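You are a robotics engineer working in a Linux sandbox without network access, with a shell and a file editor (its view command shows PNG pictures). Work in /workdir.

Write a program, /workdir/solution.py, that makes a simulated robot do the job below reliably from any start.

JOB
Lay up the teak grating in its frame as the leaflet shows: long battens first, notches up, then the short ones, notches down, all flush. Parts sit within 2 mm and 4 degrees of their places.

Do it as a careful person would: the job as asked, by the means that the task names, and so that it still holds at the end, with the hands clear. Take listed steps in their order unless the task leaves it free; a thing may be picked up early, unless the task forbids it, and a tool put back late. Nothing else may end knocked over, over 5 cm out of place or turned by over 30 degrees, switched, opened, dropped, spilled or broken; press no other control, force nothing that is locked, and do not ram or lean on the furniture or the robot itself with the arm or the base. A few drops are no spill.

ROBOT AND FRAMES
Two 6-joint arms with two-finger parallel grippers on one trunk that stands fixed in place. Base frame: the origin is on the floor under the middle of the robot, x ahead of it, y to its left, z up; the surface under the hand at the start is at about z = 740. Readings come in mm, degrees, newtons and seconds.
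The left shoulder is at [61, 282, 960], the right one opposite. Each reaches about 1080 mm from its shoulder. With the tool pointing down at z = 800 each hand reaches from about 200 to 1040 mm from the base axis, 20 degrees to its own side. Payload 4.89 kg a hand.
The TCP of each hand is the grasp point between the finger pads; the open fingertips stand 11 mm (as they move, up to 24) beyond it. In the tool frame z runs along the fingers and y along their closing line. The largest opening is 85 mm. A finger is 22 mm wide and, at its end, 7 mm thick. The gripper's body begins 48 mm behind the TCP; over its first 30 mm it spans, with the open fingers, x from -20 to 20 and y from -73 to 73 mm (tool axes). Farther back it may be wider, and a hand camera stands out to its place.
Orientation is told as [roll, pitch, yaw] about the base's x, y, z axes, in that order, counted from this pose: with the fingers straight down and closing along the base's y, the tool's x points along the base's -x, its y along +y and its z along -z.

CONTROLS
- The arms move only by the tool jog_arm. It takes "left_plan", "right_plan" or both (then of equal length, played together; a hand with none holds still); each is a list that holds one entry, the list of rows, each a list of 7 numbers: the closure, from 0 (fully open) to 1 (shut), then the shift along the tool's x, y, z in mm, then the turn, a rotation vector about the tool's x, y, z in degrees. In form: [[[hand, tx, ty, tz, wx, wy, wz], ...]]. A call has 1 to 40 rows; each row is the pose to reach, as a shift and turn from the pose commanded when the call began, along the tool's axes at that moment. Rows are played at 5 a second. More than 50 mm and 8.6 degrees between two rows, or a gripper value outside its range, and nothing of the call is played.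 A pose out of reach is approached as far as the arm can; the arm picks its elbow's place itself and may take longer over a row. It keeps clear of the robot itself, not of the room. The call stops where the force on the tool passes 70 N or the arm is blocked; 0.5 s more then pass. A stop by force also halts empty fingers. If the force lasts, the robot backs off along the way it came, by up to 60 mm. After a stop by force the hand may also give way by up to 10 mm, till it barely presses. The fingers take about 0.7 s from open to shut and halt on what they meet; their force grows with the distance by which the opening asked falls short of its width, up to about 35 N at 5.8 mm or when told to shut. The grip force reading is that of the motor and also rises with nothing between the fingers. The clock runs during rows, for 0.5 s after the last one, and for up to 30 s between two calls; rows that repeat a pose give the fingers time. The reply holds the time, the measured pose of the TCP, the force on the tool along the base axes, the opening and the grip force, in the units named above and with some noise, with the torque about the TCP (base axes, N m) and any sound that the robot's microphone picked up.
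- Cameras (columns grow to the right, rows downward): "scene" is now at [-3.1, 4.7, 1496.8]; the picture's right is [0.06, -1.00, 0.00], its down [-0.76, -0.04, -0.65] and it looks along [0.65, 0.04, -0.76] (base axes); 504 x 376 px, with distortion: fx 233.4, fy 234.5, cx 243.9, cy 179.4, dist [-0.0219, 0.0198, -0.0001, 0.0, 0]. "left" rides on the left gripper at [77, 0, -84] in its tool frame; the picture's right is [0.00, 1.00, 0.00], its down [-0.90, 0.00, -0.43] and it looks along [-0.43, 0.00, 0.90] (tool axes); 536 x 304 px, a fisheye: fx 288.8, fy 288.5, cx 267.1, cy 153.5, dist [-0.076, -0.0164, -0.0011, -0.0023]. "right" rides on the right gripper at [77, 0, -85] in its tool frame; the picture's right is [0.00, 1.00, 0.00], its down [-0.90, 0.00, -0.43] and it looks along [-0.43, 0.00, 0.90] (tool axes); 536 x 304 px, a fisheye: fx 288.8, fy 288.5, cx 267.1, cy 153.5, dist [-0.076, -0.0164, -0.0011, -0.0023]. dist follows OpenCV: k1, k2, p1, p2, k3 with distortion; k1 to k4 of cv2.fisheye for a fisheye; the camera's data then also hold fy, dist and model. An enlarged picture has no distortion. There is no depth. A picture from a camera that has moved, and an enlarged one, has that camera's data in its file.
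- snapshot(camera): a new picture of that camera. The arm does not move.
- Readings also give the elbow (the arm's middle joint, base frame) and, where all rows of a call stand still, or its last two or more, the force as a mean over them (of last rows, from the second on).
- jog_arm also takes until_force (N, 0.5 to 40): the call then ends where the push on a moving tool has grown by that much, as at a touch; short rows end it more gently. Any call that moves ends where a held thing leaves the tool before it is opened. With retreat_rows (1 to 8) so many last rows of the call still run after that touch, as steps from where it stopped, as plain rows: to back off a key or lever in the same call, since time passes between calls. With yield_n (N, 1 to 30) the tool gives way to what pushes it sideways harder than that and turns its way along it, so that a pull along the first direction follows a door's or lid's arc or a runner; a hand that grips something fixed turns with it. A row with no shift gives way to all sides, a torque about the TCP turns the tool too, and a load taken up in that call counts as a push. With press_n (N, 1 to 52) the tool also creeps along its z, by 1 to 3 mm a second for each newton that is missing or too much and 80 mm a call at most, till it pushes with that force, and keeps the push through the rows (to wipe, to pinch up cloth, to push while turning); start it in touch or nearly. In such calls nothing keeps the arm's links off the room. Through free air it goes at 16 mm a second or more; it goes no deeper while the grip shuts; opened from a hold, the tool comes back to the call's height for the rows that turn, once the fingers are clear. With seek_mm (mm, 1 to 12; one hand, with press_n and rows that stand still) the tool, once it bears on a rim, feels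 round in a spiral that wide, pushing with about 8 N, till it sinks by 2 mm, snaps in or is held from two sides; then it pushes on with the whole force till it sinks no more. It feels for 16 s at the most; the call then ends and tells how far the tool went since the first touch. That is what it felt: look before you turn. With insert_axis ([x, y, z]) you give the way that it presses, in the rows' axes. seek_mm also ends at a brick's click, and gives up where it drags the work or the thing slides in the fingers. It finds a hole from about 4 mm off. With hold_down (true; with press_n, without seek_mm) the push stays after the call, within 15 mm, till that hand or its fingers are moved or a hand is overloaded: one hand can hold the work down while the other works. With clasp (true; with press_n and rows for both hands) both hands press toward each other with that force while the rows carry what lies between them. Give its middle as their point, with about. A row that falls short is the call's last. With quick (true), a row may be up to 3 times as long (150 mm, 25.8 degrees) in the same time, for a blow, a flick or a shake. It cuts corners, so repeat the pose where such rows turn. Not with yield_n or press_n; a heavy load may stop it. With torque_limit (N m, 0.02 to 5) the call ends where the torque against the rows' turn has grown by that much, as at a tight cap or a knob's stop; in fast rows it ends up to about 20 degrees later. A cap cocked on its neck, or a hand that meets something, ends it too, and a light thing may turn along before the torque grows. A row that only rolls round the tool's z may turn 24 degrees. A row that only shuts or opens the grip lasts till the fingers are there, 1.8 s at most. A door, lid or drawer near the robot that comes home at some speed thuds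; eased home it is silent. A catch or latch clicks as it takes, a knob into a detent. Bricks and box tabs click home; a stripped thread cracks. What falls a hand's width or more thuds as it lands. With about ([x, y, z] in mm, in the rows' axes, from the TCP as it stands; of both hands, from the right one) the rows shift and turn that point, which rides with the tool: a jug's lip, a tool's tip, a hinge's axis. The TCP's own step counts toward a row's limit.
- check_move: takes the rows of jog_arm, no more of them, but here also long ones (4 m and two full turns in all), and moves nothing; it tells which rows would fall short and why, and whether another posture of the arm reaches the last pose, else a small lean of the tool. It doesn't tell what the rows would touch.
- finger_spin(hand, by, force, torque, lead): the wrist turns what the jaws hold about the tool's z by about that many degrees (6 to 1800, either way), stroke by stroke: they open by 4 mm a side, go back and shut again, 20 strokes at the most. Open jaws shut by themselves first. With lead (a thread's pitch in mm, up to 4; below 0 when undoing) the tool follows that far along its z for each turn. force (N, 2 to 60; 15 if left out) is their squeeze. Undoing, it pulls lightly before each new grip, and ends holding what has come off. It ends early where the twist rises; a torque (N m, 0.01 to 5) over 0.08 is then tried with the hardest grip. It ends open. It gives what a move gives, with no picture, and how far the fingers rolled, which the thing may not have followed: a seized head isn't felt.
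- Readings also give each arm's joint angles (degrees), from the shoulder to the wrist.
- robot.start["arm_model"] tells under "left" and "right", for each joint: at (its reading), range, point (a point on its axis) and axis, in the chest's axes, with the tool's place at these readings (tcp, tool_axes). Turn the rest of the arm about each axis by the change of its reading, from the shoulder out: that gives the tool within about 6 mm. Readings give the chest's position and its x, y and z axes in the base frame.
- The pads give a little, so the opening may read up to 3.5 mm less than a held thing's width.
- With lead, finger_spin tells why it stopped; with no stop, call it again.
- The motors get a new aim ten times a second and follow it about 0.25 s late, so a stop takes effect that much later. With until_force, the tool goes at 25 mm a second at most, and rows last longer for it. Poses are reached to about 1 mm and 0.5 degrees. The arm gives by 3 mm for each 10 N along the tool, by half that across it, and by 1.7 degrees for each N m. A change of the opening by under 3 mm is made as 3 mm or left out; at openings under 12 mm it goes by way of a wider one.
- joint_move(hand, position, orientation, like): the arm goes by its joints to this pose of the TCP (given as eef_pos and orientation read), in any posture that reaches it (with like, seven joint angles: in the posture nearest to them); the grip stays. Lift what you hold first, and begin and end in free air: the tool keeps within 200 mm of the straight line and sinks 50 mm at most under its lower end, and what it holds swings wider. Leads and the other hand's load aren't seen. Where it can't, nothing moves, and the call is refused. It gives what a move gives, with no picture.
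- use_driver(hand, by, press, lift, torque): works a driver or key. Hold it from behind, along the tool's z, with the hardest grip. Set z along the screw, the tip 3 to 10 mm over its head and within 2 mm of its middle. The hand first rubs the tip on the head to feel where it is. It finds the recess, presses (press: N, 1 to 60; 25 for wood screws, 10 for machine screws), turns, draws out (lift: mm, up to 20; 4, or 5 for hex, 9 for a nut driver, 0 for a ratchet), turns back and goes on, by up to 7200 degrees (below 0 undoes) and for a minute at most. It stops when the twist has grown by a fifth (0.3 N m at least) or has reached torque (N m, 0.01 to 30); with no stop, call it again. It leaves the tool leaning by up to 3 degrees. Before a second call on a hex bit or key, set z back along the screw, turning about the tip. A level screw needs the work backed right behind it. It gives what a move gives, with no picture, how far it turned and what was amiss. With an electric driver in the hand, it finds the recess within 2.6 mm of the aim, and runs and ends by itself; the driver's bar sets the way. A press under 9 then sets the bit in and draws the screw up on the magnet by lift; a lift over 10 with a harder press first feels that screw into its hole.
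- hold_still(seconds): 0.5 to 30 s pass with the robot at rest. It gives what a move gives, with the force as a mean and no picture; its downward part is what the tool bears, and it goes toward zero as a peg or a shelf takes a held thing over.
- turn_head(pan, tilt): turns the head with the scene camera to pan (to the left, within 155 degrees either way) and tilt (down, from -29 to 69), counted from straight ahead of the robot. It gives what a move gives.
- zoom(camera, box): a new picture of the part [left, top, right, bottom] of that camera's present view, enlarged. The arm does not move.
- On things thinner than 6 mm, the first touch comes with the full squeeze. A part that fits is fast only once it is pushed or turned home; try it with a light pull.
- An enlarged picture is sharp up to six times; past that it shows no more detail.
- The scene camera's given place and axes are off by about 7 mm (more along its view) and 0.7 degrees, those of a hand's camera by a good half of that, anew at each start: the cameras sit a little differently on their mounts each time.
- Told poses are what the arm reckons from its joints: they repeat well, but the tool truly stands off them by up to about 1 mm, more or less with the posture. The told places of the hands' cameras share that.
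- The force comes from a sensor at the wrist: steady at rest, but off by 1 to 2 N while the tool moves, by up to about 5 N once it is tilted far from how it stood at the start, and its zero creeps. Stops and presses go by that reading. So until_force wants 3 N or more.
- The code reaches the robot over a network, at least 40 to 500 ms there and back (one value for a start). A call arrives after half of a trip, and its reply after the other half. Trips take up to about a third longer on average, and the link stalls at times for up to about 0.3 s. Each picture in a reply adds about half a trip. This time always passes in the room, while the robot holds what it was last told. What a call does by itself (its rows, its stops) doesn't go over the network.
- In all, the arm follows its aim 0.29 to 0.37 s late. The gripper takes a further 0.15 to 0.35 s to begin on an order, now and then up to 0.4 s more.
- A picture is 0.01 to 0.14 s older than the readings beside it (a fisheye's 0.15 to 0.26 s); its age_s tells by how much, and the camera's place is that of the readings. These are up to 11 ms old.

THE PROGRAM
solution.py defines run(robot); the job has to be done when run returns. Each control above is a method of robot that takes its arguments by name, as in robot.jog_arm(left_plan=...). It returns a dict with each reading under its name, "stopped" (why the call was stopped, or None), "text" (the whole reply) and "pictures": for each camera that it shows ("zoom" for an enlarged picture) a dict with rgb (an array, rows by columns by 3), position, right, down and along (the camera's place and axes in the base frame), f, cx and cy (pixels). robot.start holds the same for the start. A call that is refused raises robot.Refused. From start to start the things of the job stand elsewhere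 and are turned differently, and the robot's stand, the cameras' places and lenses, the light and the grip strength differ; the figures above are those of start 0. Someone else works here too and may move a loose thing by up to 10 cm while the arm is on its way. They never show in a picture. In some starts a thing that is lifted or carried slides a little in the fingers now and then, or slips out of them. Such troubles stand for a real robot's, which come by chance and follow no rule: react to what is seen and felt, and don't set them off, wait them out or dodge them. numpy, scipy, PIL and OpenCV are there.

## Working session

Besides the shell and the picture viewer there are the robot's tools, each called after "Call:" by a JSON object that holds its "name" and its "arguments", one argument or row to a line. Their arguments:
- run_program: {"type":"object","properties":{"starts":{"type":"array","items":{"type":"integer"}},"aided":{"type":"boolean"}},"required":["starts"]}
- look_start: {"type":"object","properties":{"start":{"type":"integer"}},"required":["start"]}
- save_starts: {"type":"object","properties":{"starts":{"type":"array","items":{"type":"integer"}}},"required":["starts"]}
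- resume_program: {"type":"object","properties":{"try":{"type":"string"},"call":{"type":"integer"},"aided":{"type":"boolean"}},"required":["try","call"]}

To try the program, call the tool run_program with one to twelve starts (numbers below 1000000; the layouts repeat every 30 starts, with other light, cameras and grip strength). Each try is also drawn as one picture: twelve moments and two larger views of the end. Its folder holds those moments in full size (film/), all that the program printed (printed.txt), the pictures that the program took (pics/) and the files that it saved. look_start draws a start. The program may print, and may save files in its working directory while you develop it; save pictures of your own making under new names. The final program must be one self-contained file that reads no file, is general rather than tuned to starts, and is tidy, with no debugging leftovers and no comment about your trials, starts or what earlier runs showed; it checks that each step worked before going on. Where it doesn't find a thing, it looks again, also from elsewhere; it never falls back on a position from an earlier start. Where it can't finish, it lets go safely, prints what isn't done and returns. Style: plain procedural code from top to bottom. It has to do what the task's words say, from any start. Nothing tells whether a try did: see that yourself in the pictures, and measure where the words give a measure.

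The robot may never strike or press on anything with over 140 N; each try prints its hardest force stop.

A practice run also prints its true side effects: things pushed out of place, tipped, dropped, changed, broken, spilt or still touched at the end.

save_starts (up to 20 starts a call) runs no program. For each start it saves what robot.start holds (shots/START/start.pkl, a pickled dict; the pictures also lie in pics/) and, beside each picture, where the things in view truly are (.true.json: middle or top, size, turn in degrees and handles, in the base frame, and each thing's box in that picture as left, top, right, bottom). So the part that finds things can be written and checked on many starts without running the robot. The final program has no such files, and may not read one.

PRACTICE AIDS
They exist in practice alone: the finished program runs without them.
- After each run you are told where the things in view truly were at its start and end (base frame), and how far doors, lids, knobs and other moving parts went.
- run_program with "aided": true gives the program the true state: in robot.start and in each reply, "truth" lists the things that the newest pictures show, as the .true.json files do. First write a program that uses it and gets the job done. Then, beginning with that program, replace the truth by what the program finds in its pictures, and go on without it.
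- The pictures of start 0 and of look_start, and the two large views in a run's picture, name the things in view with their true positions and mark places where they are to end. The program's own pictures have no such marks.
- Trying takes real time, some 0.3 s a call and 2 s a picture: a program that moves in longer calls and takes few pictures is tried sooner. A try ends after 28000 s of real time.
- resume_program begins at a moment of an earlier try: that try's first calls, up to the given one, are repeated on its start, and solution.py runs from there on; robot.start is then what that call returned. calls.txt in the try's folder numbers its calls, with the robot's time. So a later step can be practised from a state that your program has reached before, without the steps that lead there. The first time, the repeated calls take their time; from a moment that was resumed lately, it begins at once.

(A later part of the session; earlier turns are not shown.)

View /workdir/view/scenes0.png

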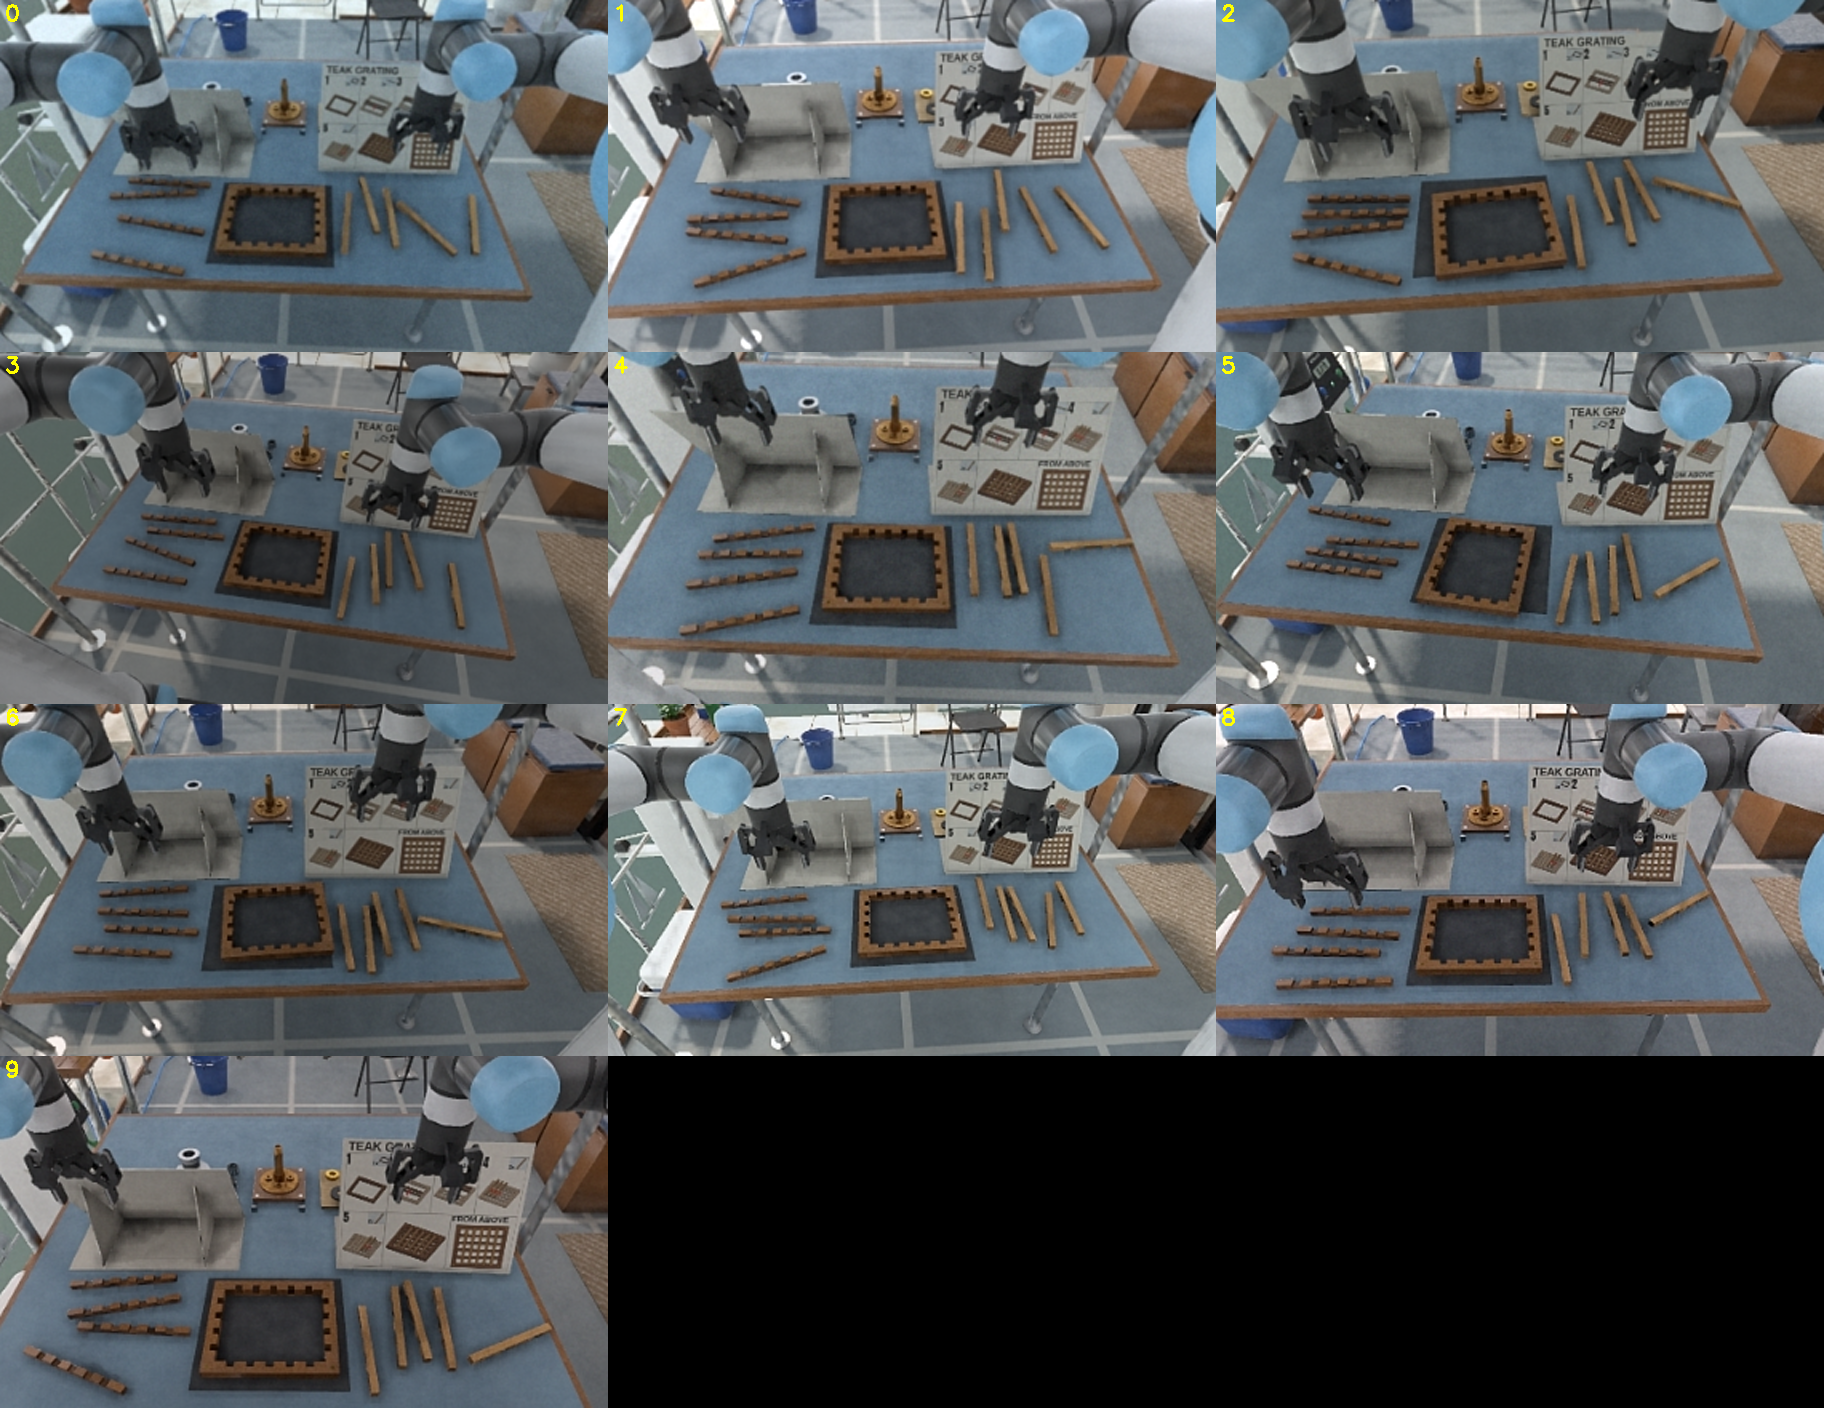

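View /workdir/view/scenes1.png

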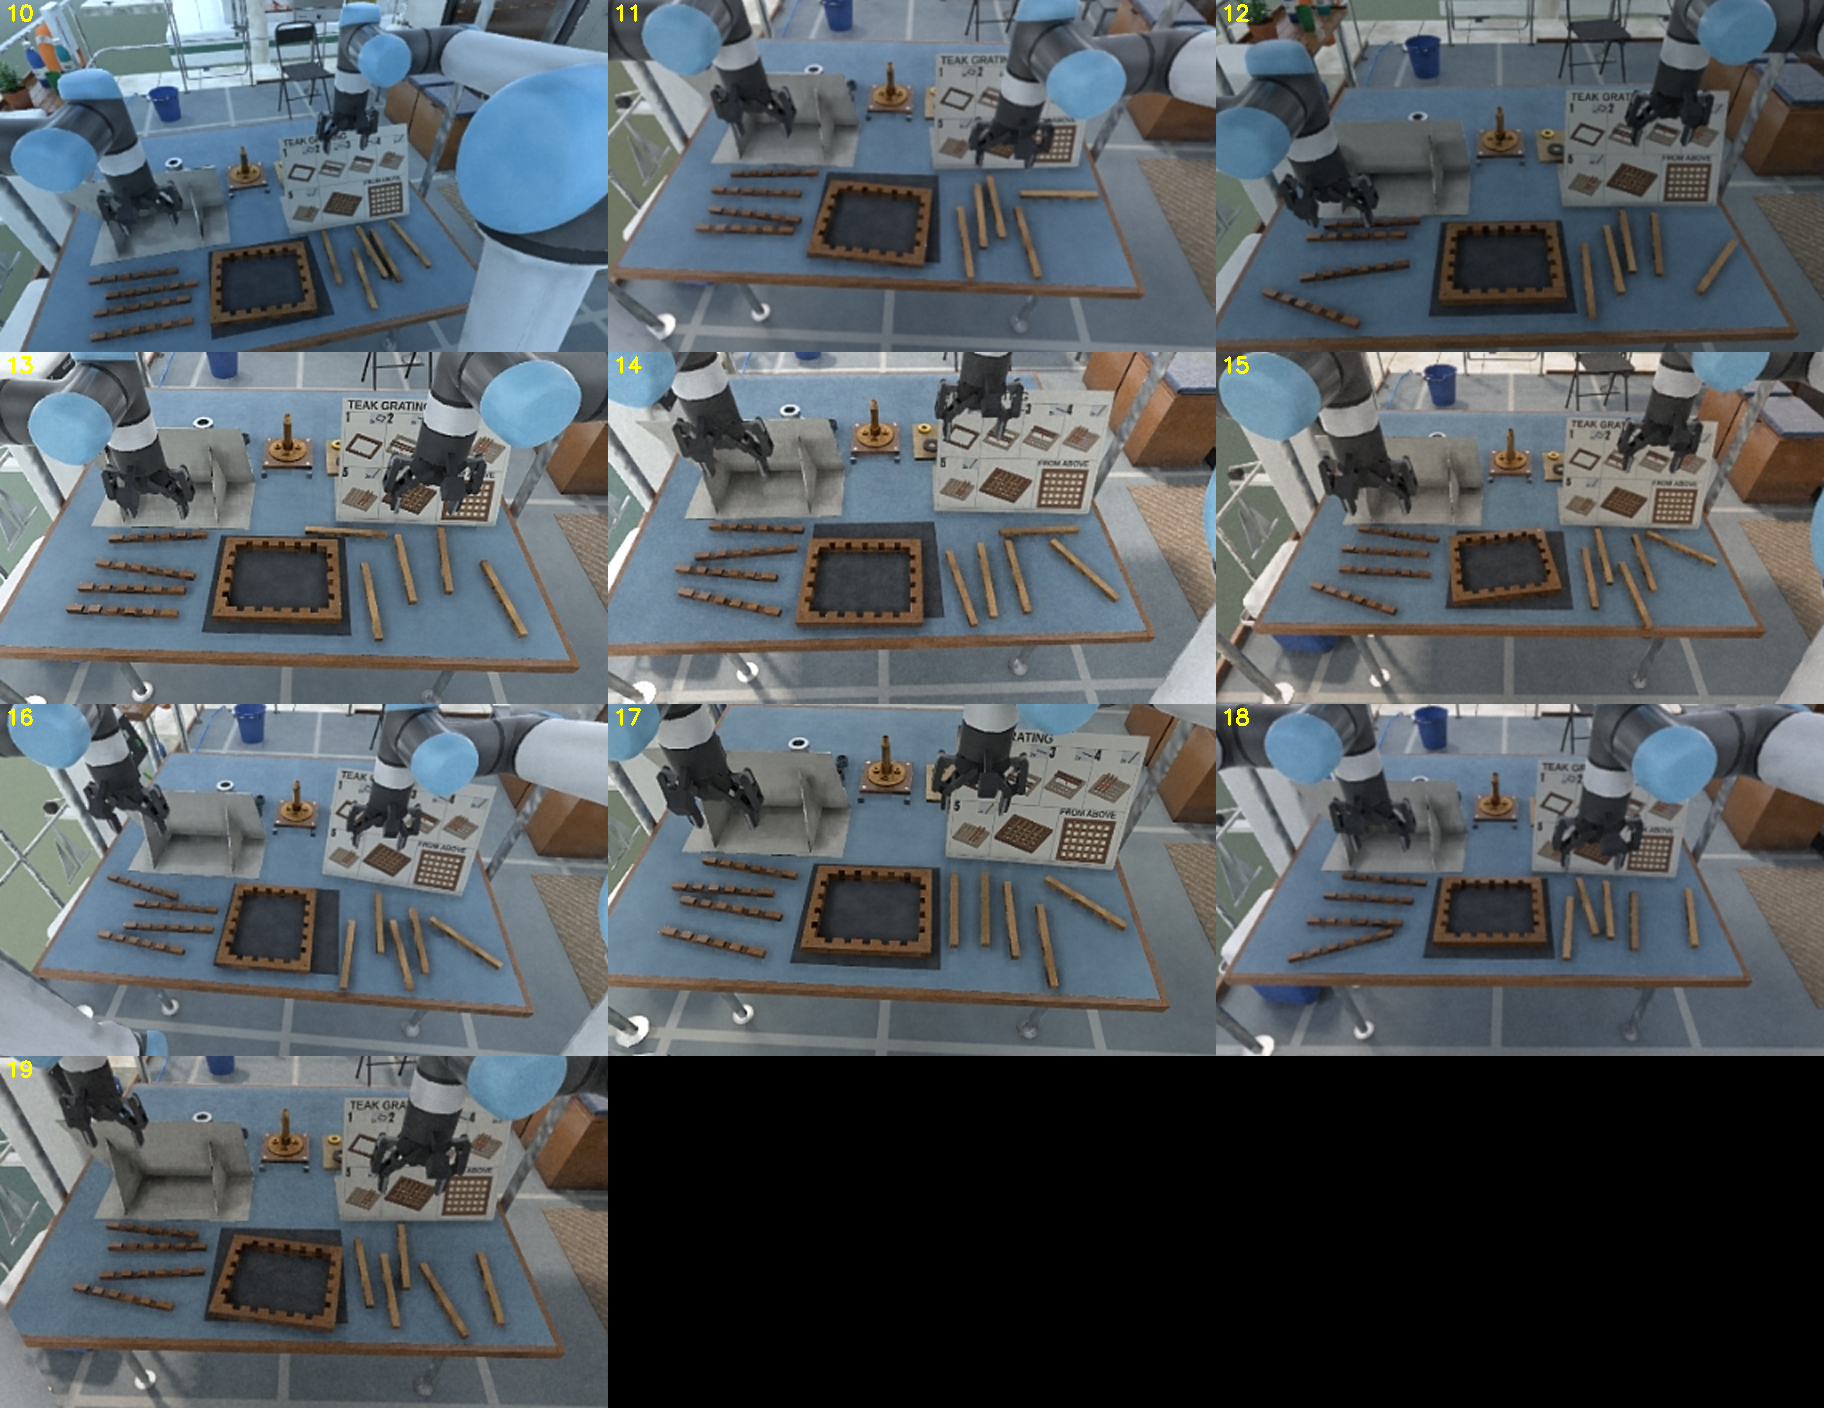

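View /workdir/view/scenes2.png

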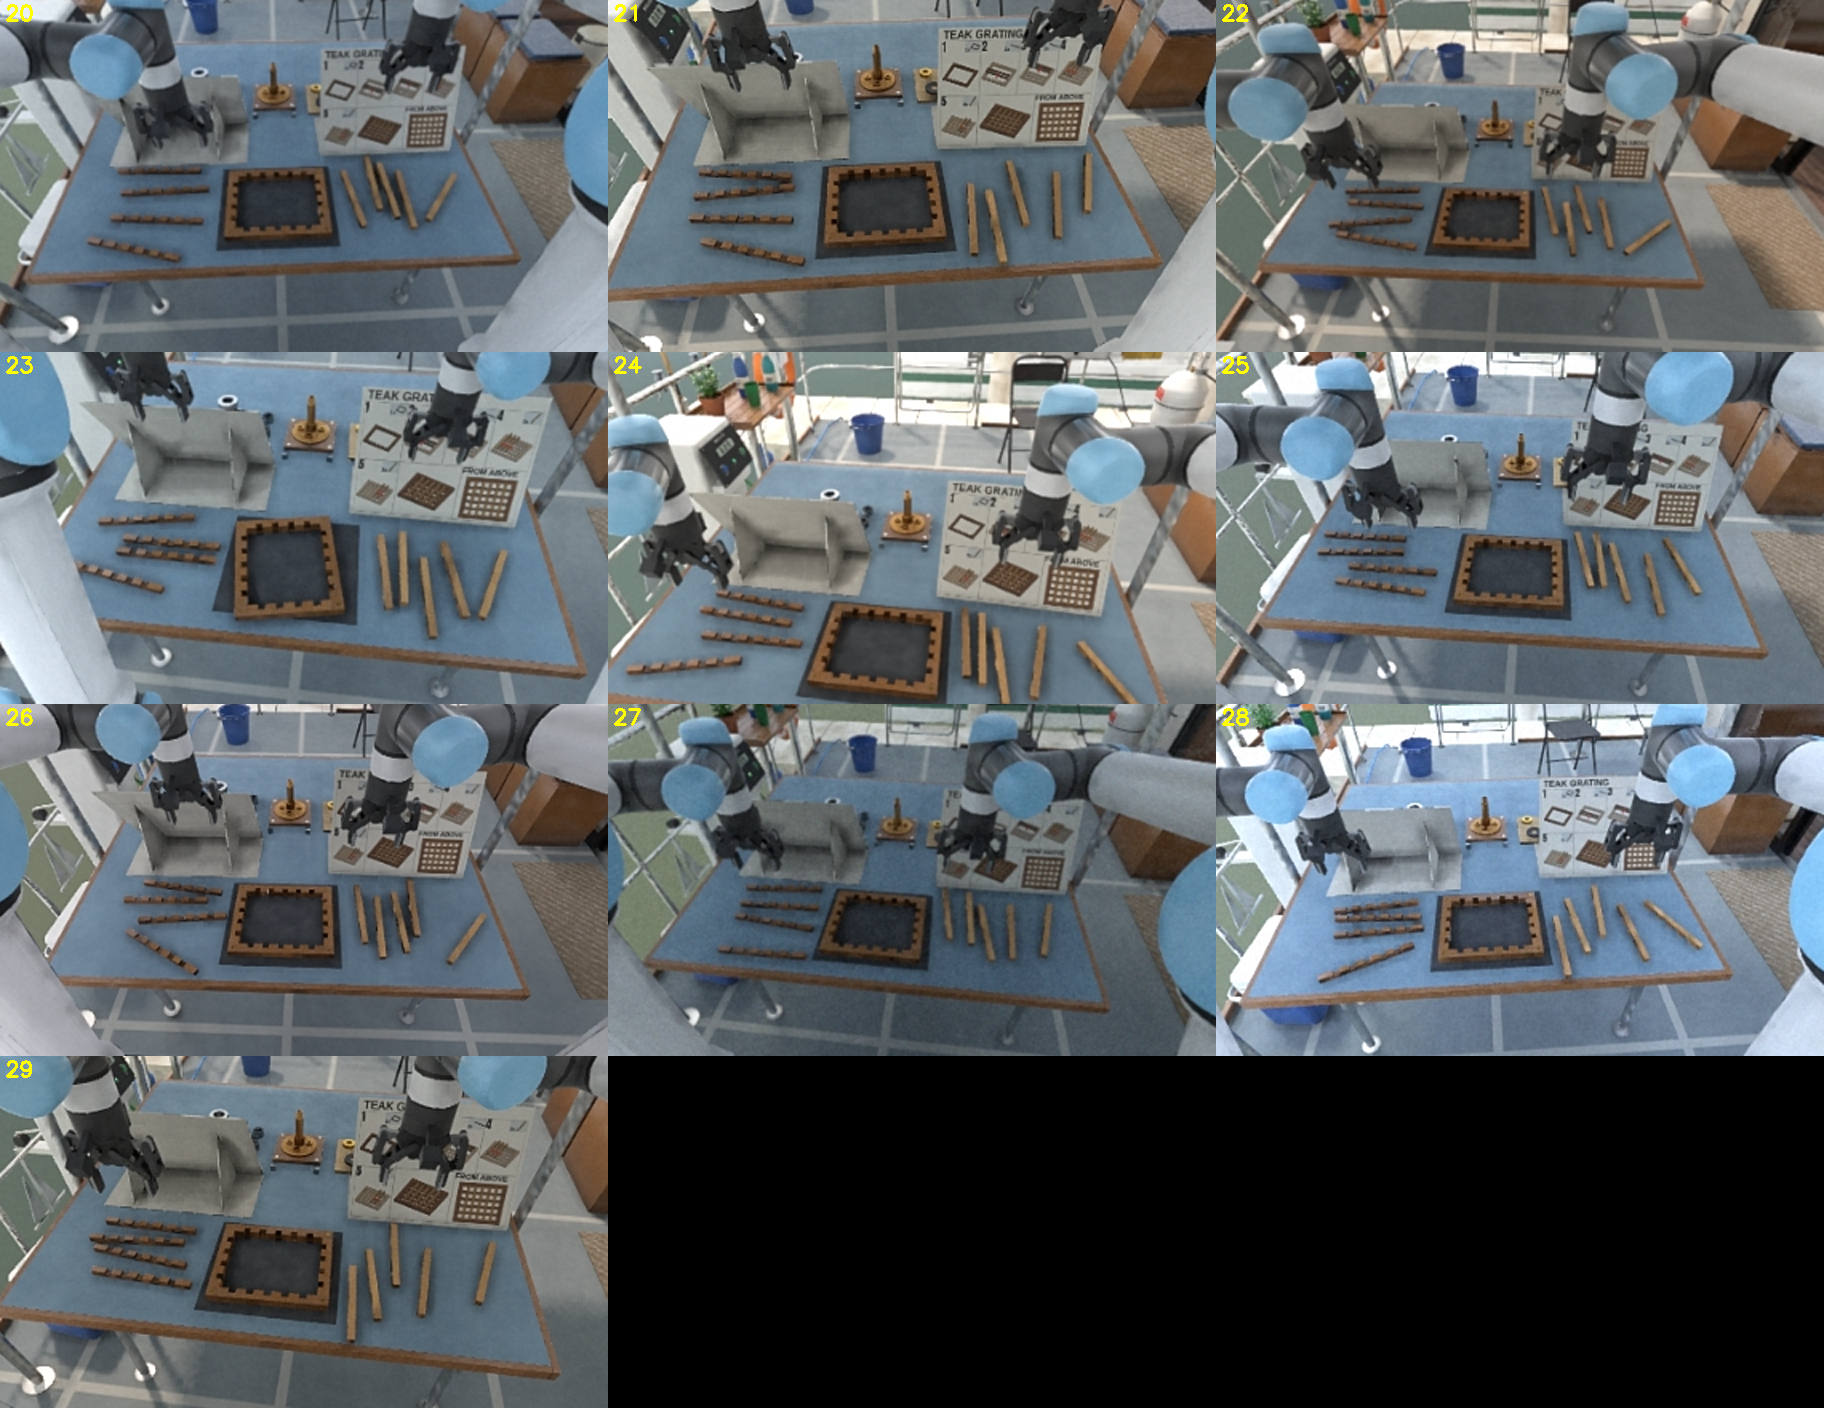

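```bash
cd /workdir; cat > common.py <<'EOF'
import numpy as np, cv2, pickle
from scipy.spatial.transform import Rotation as Rot
R0=np.diag([-1.,1.,-1.])
def rot_of(o): return Rot.from_euler('xyz',o,degrees=True).as_matrix()@R0
def goto(robot,st,hand,pos,ori,grip,**kw):
    p0=np.array(st[hand+'_eef_pos']);Ra=rot_of(st[hand+'_orientation']);Rb=rot_of(ori)
    d=Ra.T@(np.array(pos)-p0);w=Rot.from_matrix(Ra.T@Rb).as_rotvec(degrees=True)
    n=int(max(1,np.ceil(np.linalg.norm(d)/40),np.ceil(np.linalg.norm(w)/8)))
    rows=[[grip,*(d*(i+1)/n),*(w*(i+1)/n)] for i in range(n)]
    rows=[[float(x) for x in r] for r in rows]
    return robot.jog_arm(**{hand+'_plan':[rows]},**kw)
EOF
cat common.py > solution.py; cat >> solution.py <<'EOF'
def run(robot):
    st=robot.start
    print([k for k in st])
    log=[]
    st=goto(robot,st,'right',[450,-450,1050],[0,0,0],0)
    print(st['text']); print(st['pictures'].keys())
    r=robot.zoom(camera='scene',box=[255,75,360,153]); print(r['text'], {k:(v if k!='rgb' else v.shape) for k,v in r['pictures']['zoom'].items()})
    r=robot.zoom(camera='scene',box=[185,145,275,210])
    st=goto(robot,st,'left',[655,100,900],[0,0,0],0)
    r=robot.snapshot(camera='left')
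    print(r['text'])
    r=robot.zoom(camera='left',box=[100,0,436,190]); print(r['text'], {k:(v if k!='rgb' else v.shape) for k,v in r['pictures']['zoom'].items()})
    st=goto(robot,st,'left',[680,100,820],[0,0,0],0)
    r=robot.snapshot(camera='left')
    r=robot.zoom(camera='left',box=[200,50,336,130])
    r=robot.zoom(camera='left',box=[0,0,268,152])
    st=goto(robot,st,'left',[680,100,900],[0,0,0],0)
    st=goto(robot,st,'left',[624,402,850],[0,0,0],0)
    r=robot.snapshot(camera='left')
    r=robot.zoom(camera='left',box=[134,40,402,192])
    st=goto(robot,st,'right',[678,-216,850],[0,0,0],0)
    r=robot.snapshot(camera='right')
    st=goto(robot,st,'right',[678,-216,850],[0,0,90],0.7)
    r=robot.snapshot(camera='right')
    r=robot.zoom(camera='right',box=[134,40,402,192])
    print(st['text'])
    print(st.get('truth'))
EOF
```

```text
(no output)
```

Call:
{"name": "run_program", "arguments": {
  "starts": [0],
  "aided": true
}}

```text
start 0: the program ran to its end; ended at 16 s after 19 calls; force stops 0; side effects: none; picture: runs/003_start0/film.png
truly, at the start (base frame, mm): grating frame middle [655.0, 100.0, 754.0], turned -90.0 degrees; long batten middle [499.0, 426.0, 748.0], turned -101.0 degrees; long batten middle [624.0, 402.0, 748.0], turned -100.0 degrees; long batten middle [736.0, 454.0, 748.0], turned -85.0 degrees; long batten middle [787.0, 421.0, 748.0], turned 87.0 degrees; short batten middle [657.0, -97.0, 748.0], turned -6.0 degrees; short batten middle [721.0, -161.0, 748.0], turned 7.0 degrees; short batten middle [678.0, -216.0, 748.0], turned 0.0 degrees; short batten middle [642.0, -303.0, 748.0], turned -146.0 degrees; short batten middle [661.0, -434.0, 748.0], turned 168.0 degrees; leaflet middle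 [957.0, -231.0, 873.0], turned -90.0 degrees; leaflet middle [921.0, 400.0, 873.0], turned 90.0 degrees
truly, at the end (base frame, mm): grating frame middle [655.0, 100.0, 754.0], turned -90.0 degrees; long batten middle [499.0, 426.0, 748.0], turned -101.0 degrees; long batten middle [624.0, 402.0, 748.0], turned -100.0 degrees; long batten middle [736.0, 454.0, 748.0], turned -85.0 degrees; long batten middle [787.0, 421.0, 748.0], turned 87.0 degrees; short batten middle [657.0, -97.0, 748.0], turned -6.0 degrees; short batten middle [721.0, -161.0, 748.0], turned 7.0 degrees; short batten middle [678.0, -216.0, 748.0], turned 0.0 degrees; short batten middle [642.0, -303.0, 748.0], turned -146.0 degrees; short batten middle [661.0, -434.0, 748.0], turned 168.0 degrees; leaflet middle [957.0, -231.0, 873.0], turned -90.0 degrees; leaflet middle [921.0, 400.0, 873.0], turned 90.0 degrees

time: 15.9
left_eef_pos: [621.9, 402.2, 850.9]
left_orientation: [0.2, -0.1, 0.3]
left_wrist_force: [-0.1, 0.0, 0.0]
left_wrist_torque: [0.02, -0.02, 0.01]
left_width: 85.2
left_grasp_force: 0.0
left_joint angles: [-11.9, 21.4, 0.0, 110.8, 132.3, 90.2, -11.6]
left_elbow: [213.1, 445.0, 1356.0]
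right_eef_pos: [678.6, -216.3, 850.2]
right_orientation: [-0.1, -0.1, 90.4]
right_wrist_force: [-0.3, 0.2, -0.1]
right_wrist_torque: [-0.03, -0.03, 0.01]
right_width: 26.0
right_grasp_force: 0.3
right_joint angles: [6.3, 31.2, 0.0, 95.0, 126.4, 89.9, -84.1]
right_elbow: [277.9, -388.9, 1324.1]
right joints allow a turn about the tool's z of: [260.0, -90.0]
chest position: [0.2, 0.1, 960.1]
chest axes: [[1.0, 0.0, -0.0001], [0.0, 1.0, 0.0], [0.0001, 0.0, 1.0]]
head pan, tilt: [3.2, 49.3]
[{'name': 'grating frame', 'centre': [655.0, 100.0, 754.0], 'size': [276.0, 236.0, 22.0], 'yaw': -90.0, 'tilt': 0, 'foot_top_z': [743.0, 765.0]}, {'name': 'long batten', 'centre': [499.0, 426.0, 748.0], 'size': [248.0, 16.0, 16.0], 'yaw': -101.0, 'tilt': 0, 'foot_top_z': [740.0, 756.0]}, {'name': 'long batten', 'centre': [624.0, 402.0, 748.0], 'size': [248.0, 16.0, 16.0], 'yaw': -100.0, 'tilt': 0, 'foot_top_z': [740.0, 756.0]}, {'name': 'long batten', 'centre': [736.0, 454.0, 748.0], 'size': [248.0, 16.0, 16.0], 'yaw': -85.0, 'tilt': 0, 'foot_top_z': [740.0, 756.0]}, {'name': 'long batten', 'centre': [787.0, 421.0, 748.0], 'size': [248.0, 16.0, 16.0], 'yaw': 87.0, 'tilt': 0, 'foot_top_z': [740.0, 756.0]}, {'name': 'short batten', 'centre': [657.0, -97.0, 748.0], 'size': [208.0, 16.0, 16.0], 'yaw': -6.0, 'tilt': 0, 'foot_top_z': [740.0, 756.0]}, {'name': 'short batten', 'centre': [721.0, -161.0, 748.0], 'size': [208.0, 16.0, 16.0], 'yaw': 7.0, 'tilt': 0, 'foot_top_z': [740.0, 756.0]}, {'name': 'short batten', 'centre': [678.0, -216.0, 748.0], 'size': [208.0, 16.0, 16.0], 'yaw': 0.0, 'tilt': 0, 'foot_top_z': [740.0, 756.0]}, {'name': 'short batten', 'centre': [642.0, -303.0, 748.0], 'size': [208.0, 16.0, 16.0], 'yaw': -146.0, 'tilt': 0, 'foot_top_z': [740.0, 756.0]}, {'name': 'short batten',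 'centre': [661.0, -434.0, 748.0], 'size': [208.0, 16.0, 16.0], 'yaw': 168.0, 'tilt': 0, 'foot_top_z': [740.0, 756.0]}, {'name': 'leaflet', 'centre': [957.0, -231.0, 873.0], 'size': [420.0, 193.0, 265.0], 'yaw': -90.0, 'tilt': 0, 'foot_top_z': [740.0, 1005.0]}, {'name': 'leaflet', 'centre': [921.0, 400.0, 873.0], 'size': [420.0, 193.0, 265.0], 'yaw': 90.0, 'tilt': 0, 'foot_top_z': [740.0, 1005.0]}]
```

```bash
cd /workdir; ls -R runs/003_start0 | head -70; cat runs/003_start0/calls.txt; head -c 5000 runs/003_start0/printed.txt
```

```text
runs/003_start0:
calls.txt
film
film.png
pics
printed.txt
solution.py

runs/003_start0/film:
00_0s.png
01_0s.png
02_6s.png
03_6s.png
04_6s.png
05_6s.png
06_13s.png
07_13s.png
08_13s.png
09_13s.png
10_16s.png
11_16s.png

runs/003_start0/pics:
000_left.json
000_left.png
000_right.json
000_right.png
000_scene.json
000_scene.png
002_zoom.json
002_zoom.png
003_zoom.json
003_zoom.png
005_left.json
005_left.png
006_zoom.json
006_zoom.png
009_left.json
009_left.png
010_zoom.json
010_zoom.png
011_zoom.json
011_zoom.png
014_left.json
014_left.png
015_zoom.json
015_zoom.png
018_right.json
018_right.png
020_right.json
020_right.png
021_zoom.json
021_zoom.png
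1 2.3 s jog_arm
2 2.4 s zoom
3 2.5 s zoom
4 4.7 s jog_arm
5 4.8 s snapshot
6 4.9 s zoom
7 6.2 s jog_arm
8 6.3 s snapshot
9 6.3 s zoom
10 6.4 s zoom
11 7.6 s jog_arm
12 9.9 s jog_arm
13 9.9 s snapshot
14 10.0 s zoom
15 12.8 s jog_arm
16 12.8 s snapshot
17 15.9 s jog_arm
18 16.0 s snapshot
19 16.1 s zoom
['stopped', 'text', 'time', 'left_eef_pos', 'left_orientation', 'left_wrist_force', 'left_wrist_torque', 'left_width', 'left_grasp_force', 'left_joint angles', 'left_elbow', 'right_eef_pos', 'right_orientation', 'right_wrist_force', 'right_wrist_torque', 'right_width', 'right_grasp_force', 'right_joint angles', 'right_elbow', 'chest position', 'chest axes', 'head pan, tilt', 'truth', 'pictures', 'arm_model']
time: 2.3
left_eef_pos: [560.7, 288.7, 1016.9]
left_orientation: [-0.1, 0.0, -0.1]
left_wrist_force: [-0.1, 0.0, 0.5]
left_wrist_torque: [0.0, -0.01, -0.01]
left_width: 85.2
left_grasp_force: 0.1
left_joint angles: [-0.4, 3.8, 0.0, 104.8, 108.7, 89.9, -0.5]
left_elbow: [88.1, 412.9, 1383.9]
right_eef_pos: [450.5, -449.9, 1049.4]
right_orientation: [0.2, -0.2, -0.1]
right_wrist_force: [0.2, 0.4, 0.4]
right_wrist_torque: [-0.07, 0.03, 0.0]
right_width: 85.2
right_grasp_force: 0.0
right_joint angles: [-24.5, -16.0, 0.0, 117.3, 101.4, 89.8, -24.4]
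right_elbow: [-43.9, -364.9, 1368.9]
right joints allow a turn about the tool's z of: [200.0, -150.0]
chest position: [0.1, -0.0, 960.1]
chest axes: [[1.0, -0.0001, 0.0], [0.0001, 1.0, 0.0001], [0.0, -0.0001, 1.0]]
head pan, tilt: [3.2, 49.3]
dict_keys([])
4.77 times; it has an f, cx and cy of its own {'position': array([  -3.3,    4.6, 1496.8]), 'right': array([ 0.0554, -0.9985,  0.    ]), 'down': array([-0.757 , -0.042 , -0.6521]), 'along': array([ 0.6511,  0.0362, -0.7581]), 'f': 1112.8, 'cx': -53.0, 'cy': 499.9, 'age_s': 0.037, 'rgb': (376, 504, 3)}
taken
1.12 times; it has an f, cx and cy of its own {'position': array([578.5, 100.9, 984. ]), 'right': array([ 0.0026,  1.    , -0.0025]), 'down': array([ 0.903 , -0.0014,  0.4295]), 'along': array([ 0.4295, -0.0033, -0.903 ]), 'f': 324.7, 'cx': 265.6, 'cy': 366.3, 'age_s': 0.177, 'rgb': (536, 536, 3)}
time: 15.9
left_eef_pos: [621.9, 402.2, 850.9]
left_orientation: [0.2, -0.1, 0.3]
left_wrist_force: [-0.1, 0.0, 0.0]
left_wrist_torque: [0.02, -0.02, 0.01]
left_width: 85.2
left_grasp_force: 0.0
left_joint angles: [-11.9, 21.4, 0.0, 110.8, 132.3, 90.2, -11.6]
left_elbow: [213.1, 445.0, 1356.0]
right_eef_pos: [678.6, -216.3, 850.2]
right_orientation: [-0.1, -0.1, 90.4]
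right_wrist_force: [-0.3, 0.2, -0.1]
right_wrist_torque: [-0.03, -0.03, 0.01]
right_width: 26.0
right_grasp_force: 0.3
right_joint angles: [6.3, 31.2, 0.0, 95.0, 126.4, 89.9, -84.1]
right_elbow: [277.9, -388.9, 1324.1]
right joints allow a turn about the tool's z of: [260.0, -90.0]
chest position: [0.2, 0.1, 960.1]
chest axes: [[1.0, 0.0, -0.0001], [0.0, 1.0, 0.0], [0.0001, 0.0, 1.0]]
head pan, tilt: [3.2, 49.3]
[{'name': 'grating frame', 'centre': [655.0, 100.0, 754.0], 'size': [276.0, 236.0, 22.0], 'yaw': -90.0, 'tilt': 0, 'foot_top_z': [743.0, 765.0]}, {'name': 'long batten', 'centre': [499.0, 426.0, 748.0], 'size': [248.0, 16.0, 16.0], 'yaw': -101.0, 'tilt': 0, 'foot_top_z': [740.0, 756.0]}, {'name': 'long batten', 'centre': [624.0, 402.0, 748.0], 'size': [248.0, 16.0, 16.0], 'yaw': -100.0, 'tilt': 0, 'foot_top_z': [740.0, 756.0]}, {'name': 'long batten', 'centre': [736.0, 454.0, 748.0], 'size': [248.0, 16.0, 16.0], 'yaw': -85.0, 'tilt': 0, 'foot_top_z': [740.0, 756.0]}, {'name': 'long batten', 'centre': [787.0, 421.0, 748.0], 'size': [248.0, 16.0, 16.0], 'yaw': 87.0, 'tilt': 0, 'foot_top_z': [740.0, 756.0]}, {'name': 'short batten', 'centre': [657.0, -97.0, 748.0], 'size': [208.0, 16.0, 16.0], 'yaw': -6.0, 'tilt': 0, 'foot_top_z': [740.0, 756.0]}, {'name': 'short batten', 'centre': [721.0, -161.0, 748.0], 'size': [208.0, 16.0, 16.0], 'yaw': 7.0, 'tilt': 0, 'foot_top_z': [740.0, 756.0]}, {'name': 'short batten', 'centre': [678.0, -216.0, 748.0], 'size': [208.0, 16.0, 16.0], 'yaw': 0.0, 'tilt': 0, 'foot_top_z': [740.0, 756.0]}, {'name': 'short batten', 'centre': [642.0, -303.0, 748.0], 'size': [208.0, 16.0, 16.0], 'yaw': -146.0, 'tilt': 0, 'foot_top_z': [740.0, 756.0]}, {'name': 'short batten', 'centre': [661.0, -434.0, 748.0], 'size': [208.0, 16.0, 16.0], 'yaw': 168.0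, 'tilt': 0, 'foot_top_z': [740.0, 756.0]}, {'name': 'leaflet', 'centre': [957.0, -231.0, 873.0], 'size': [420.0, 193.0, 265.0], 'yaw': -90.0, 'tilt': 0, 'foot_top_z': [740.0, 1005.0]}, {'name': 'leaflet', 'centre': [921.0, 400.0, 873.0], 'size': [420.0, 193.0, 265.0], 'yaw': 90.0, 'tilt': 0, 'foot_top_z': [740.0, 1005.0]}]
```

View /workdir/runs/003_start0/film.png

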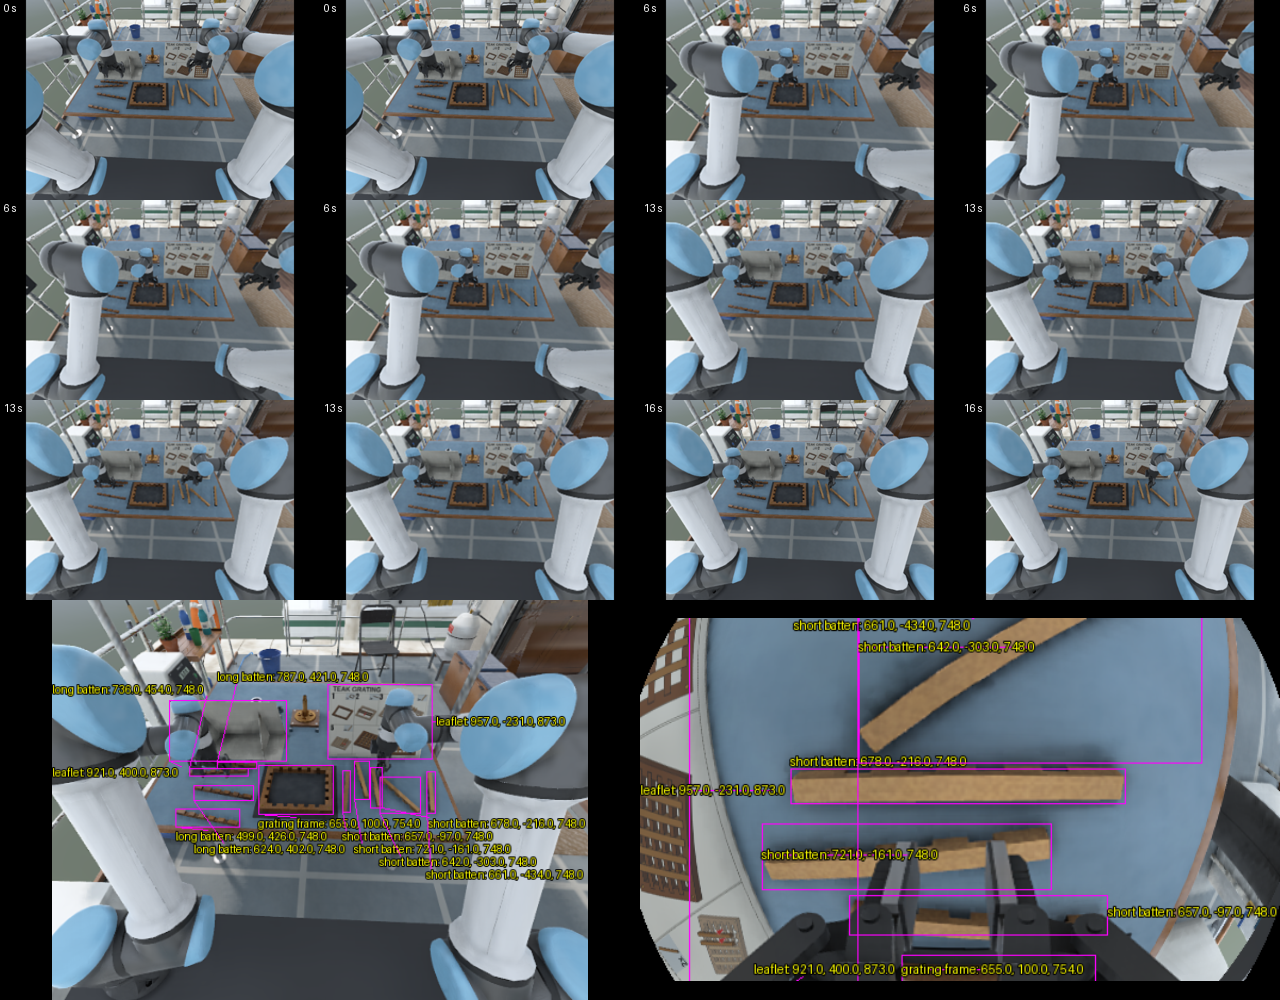

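```bash
cd /workdir; cat > mont.py <<'EOF'
import sys,cv2,numpy as np
out=sys.argv[1]; sc=float(sys.argv[2]); ncol=int(sys.argv[3]); ims=[]
for f in sys.argv[4:]:
    im=cv2.imread(f); im=cv2.resize(im,None,fx=sc,fy=sc,interpolation=cv2.INTER_CUBIC)
    cv2.putText(im,f.split('/')[-1],(5,15),0,0.5,(0,255,255),1); ims.append(im)
H=max(i.shape[0] for i in ims);W=max(i.shape[1] for i in ims)
nr=-(-len(ims)//ncol);o=np.zeros((nr*H,ncol*W,3),np.uint8)
for k,i in enumerate(ims): o[k//ncol*H:k//ncol*H+i.shape[0],k%ncol*W:k%ncol*W+i.shape[1]]=i
cv2.imwrite(out,o)
EOF
P=runs/003_start0/pics; python3 mont.py view/a.png 2 2 $P/002_zoom.png $P/003_zoom.png; python3 mont.py view/b.png 1.7 2 $P/005_left.png $P/009_left.png $P/010_zoom.png $P/011_zoom.png;  python3 mont.py view/c.png 1.7 2 $P/014_left.png $P/015_zoom.png $P/018_right.png $P/021_zoom.png; cat $P/01[015]_zoom.json $P/021_zoom.json; python3 -c "
import cv2,glob
for f in sorted(glob.glob('$P/*zoom.png')): print(f,cv2.imread(f).shape)"
```

```text
{"position": [605.1, 100.9, 904.4], "right": [0.0024, 1.0, -0.0028], "down": [0.9033, -0.001, 0.4289], "along": [0.4289, -0.0037, -0.9033], "f": 1048.8, "cx": 264.1, "cy": 514.8, "age_s": 0.183}{"position": [605.0, 100.9, 904.4], "right": [0.0024, 1.0, -0.0029], "down": [0.9032, -0.001, 0.4292], "along": [0.4292, -0.0037, -0.9032], "f": 249.5, "cx": 534.9, "cy": 534.9, "age_s": 0.173}{"position": [546.0, 401.6, 935.1], "right": [-0.0048, 1.0, 0.0011], "down": [0.9022, 0.0038, 0.4314], "along": [0.4314, 0.0029, -0.9022], "f": 483.0, "cx": 265.5, "cy": 345.8, "age_s": 0.204}{"position": [679.1, -293.2, 936.0], "right": [-1.0, -0.0052, -0.0019], "down": [-0.0055, 0.9022, 0.4313], "along": [-0.0004, 0.4313, -0.9022], "f": 483.0, "cx": 265.5, "cy": 345.8, "age_s": 0.235}runs/003_start0/pics/002_zoom.png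 (376, 504, 3)
runs/003_start0/pics/003_zoom.png (376, 504, 3)
runs/003_start0/pics/006_zoom.png (536, 536, 3)
runs/003_start0/pics/010_zoom.png (536, 536, 3)
runs/003_start0/pics/011_zoom.png (536, 536, 3)
runs/003_start0/pics/015_zoom.png (536, 536, 3)
runs/003_start0/pics/021_zoom.png (536, 536, 3)
```

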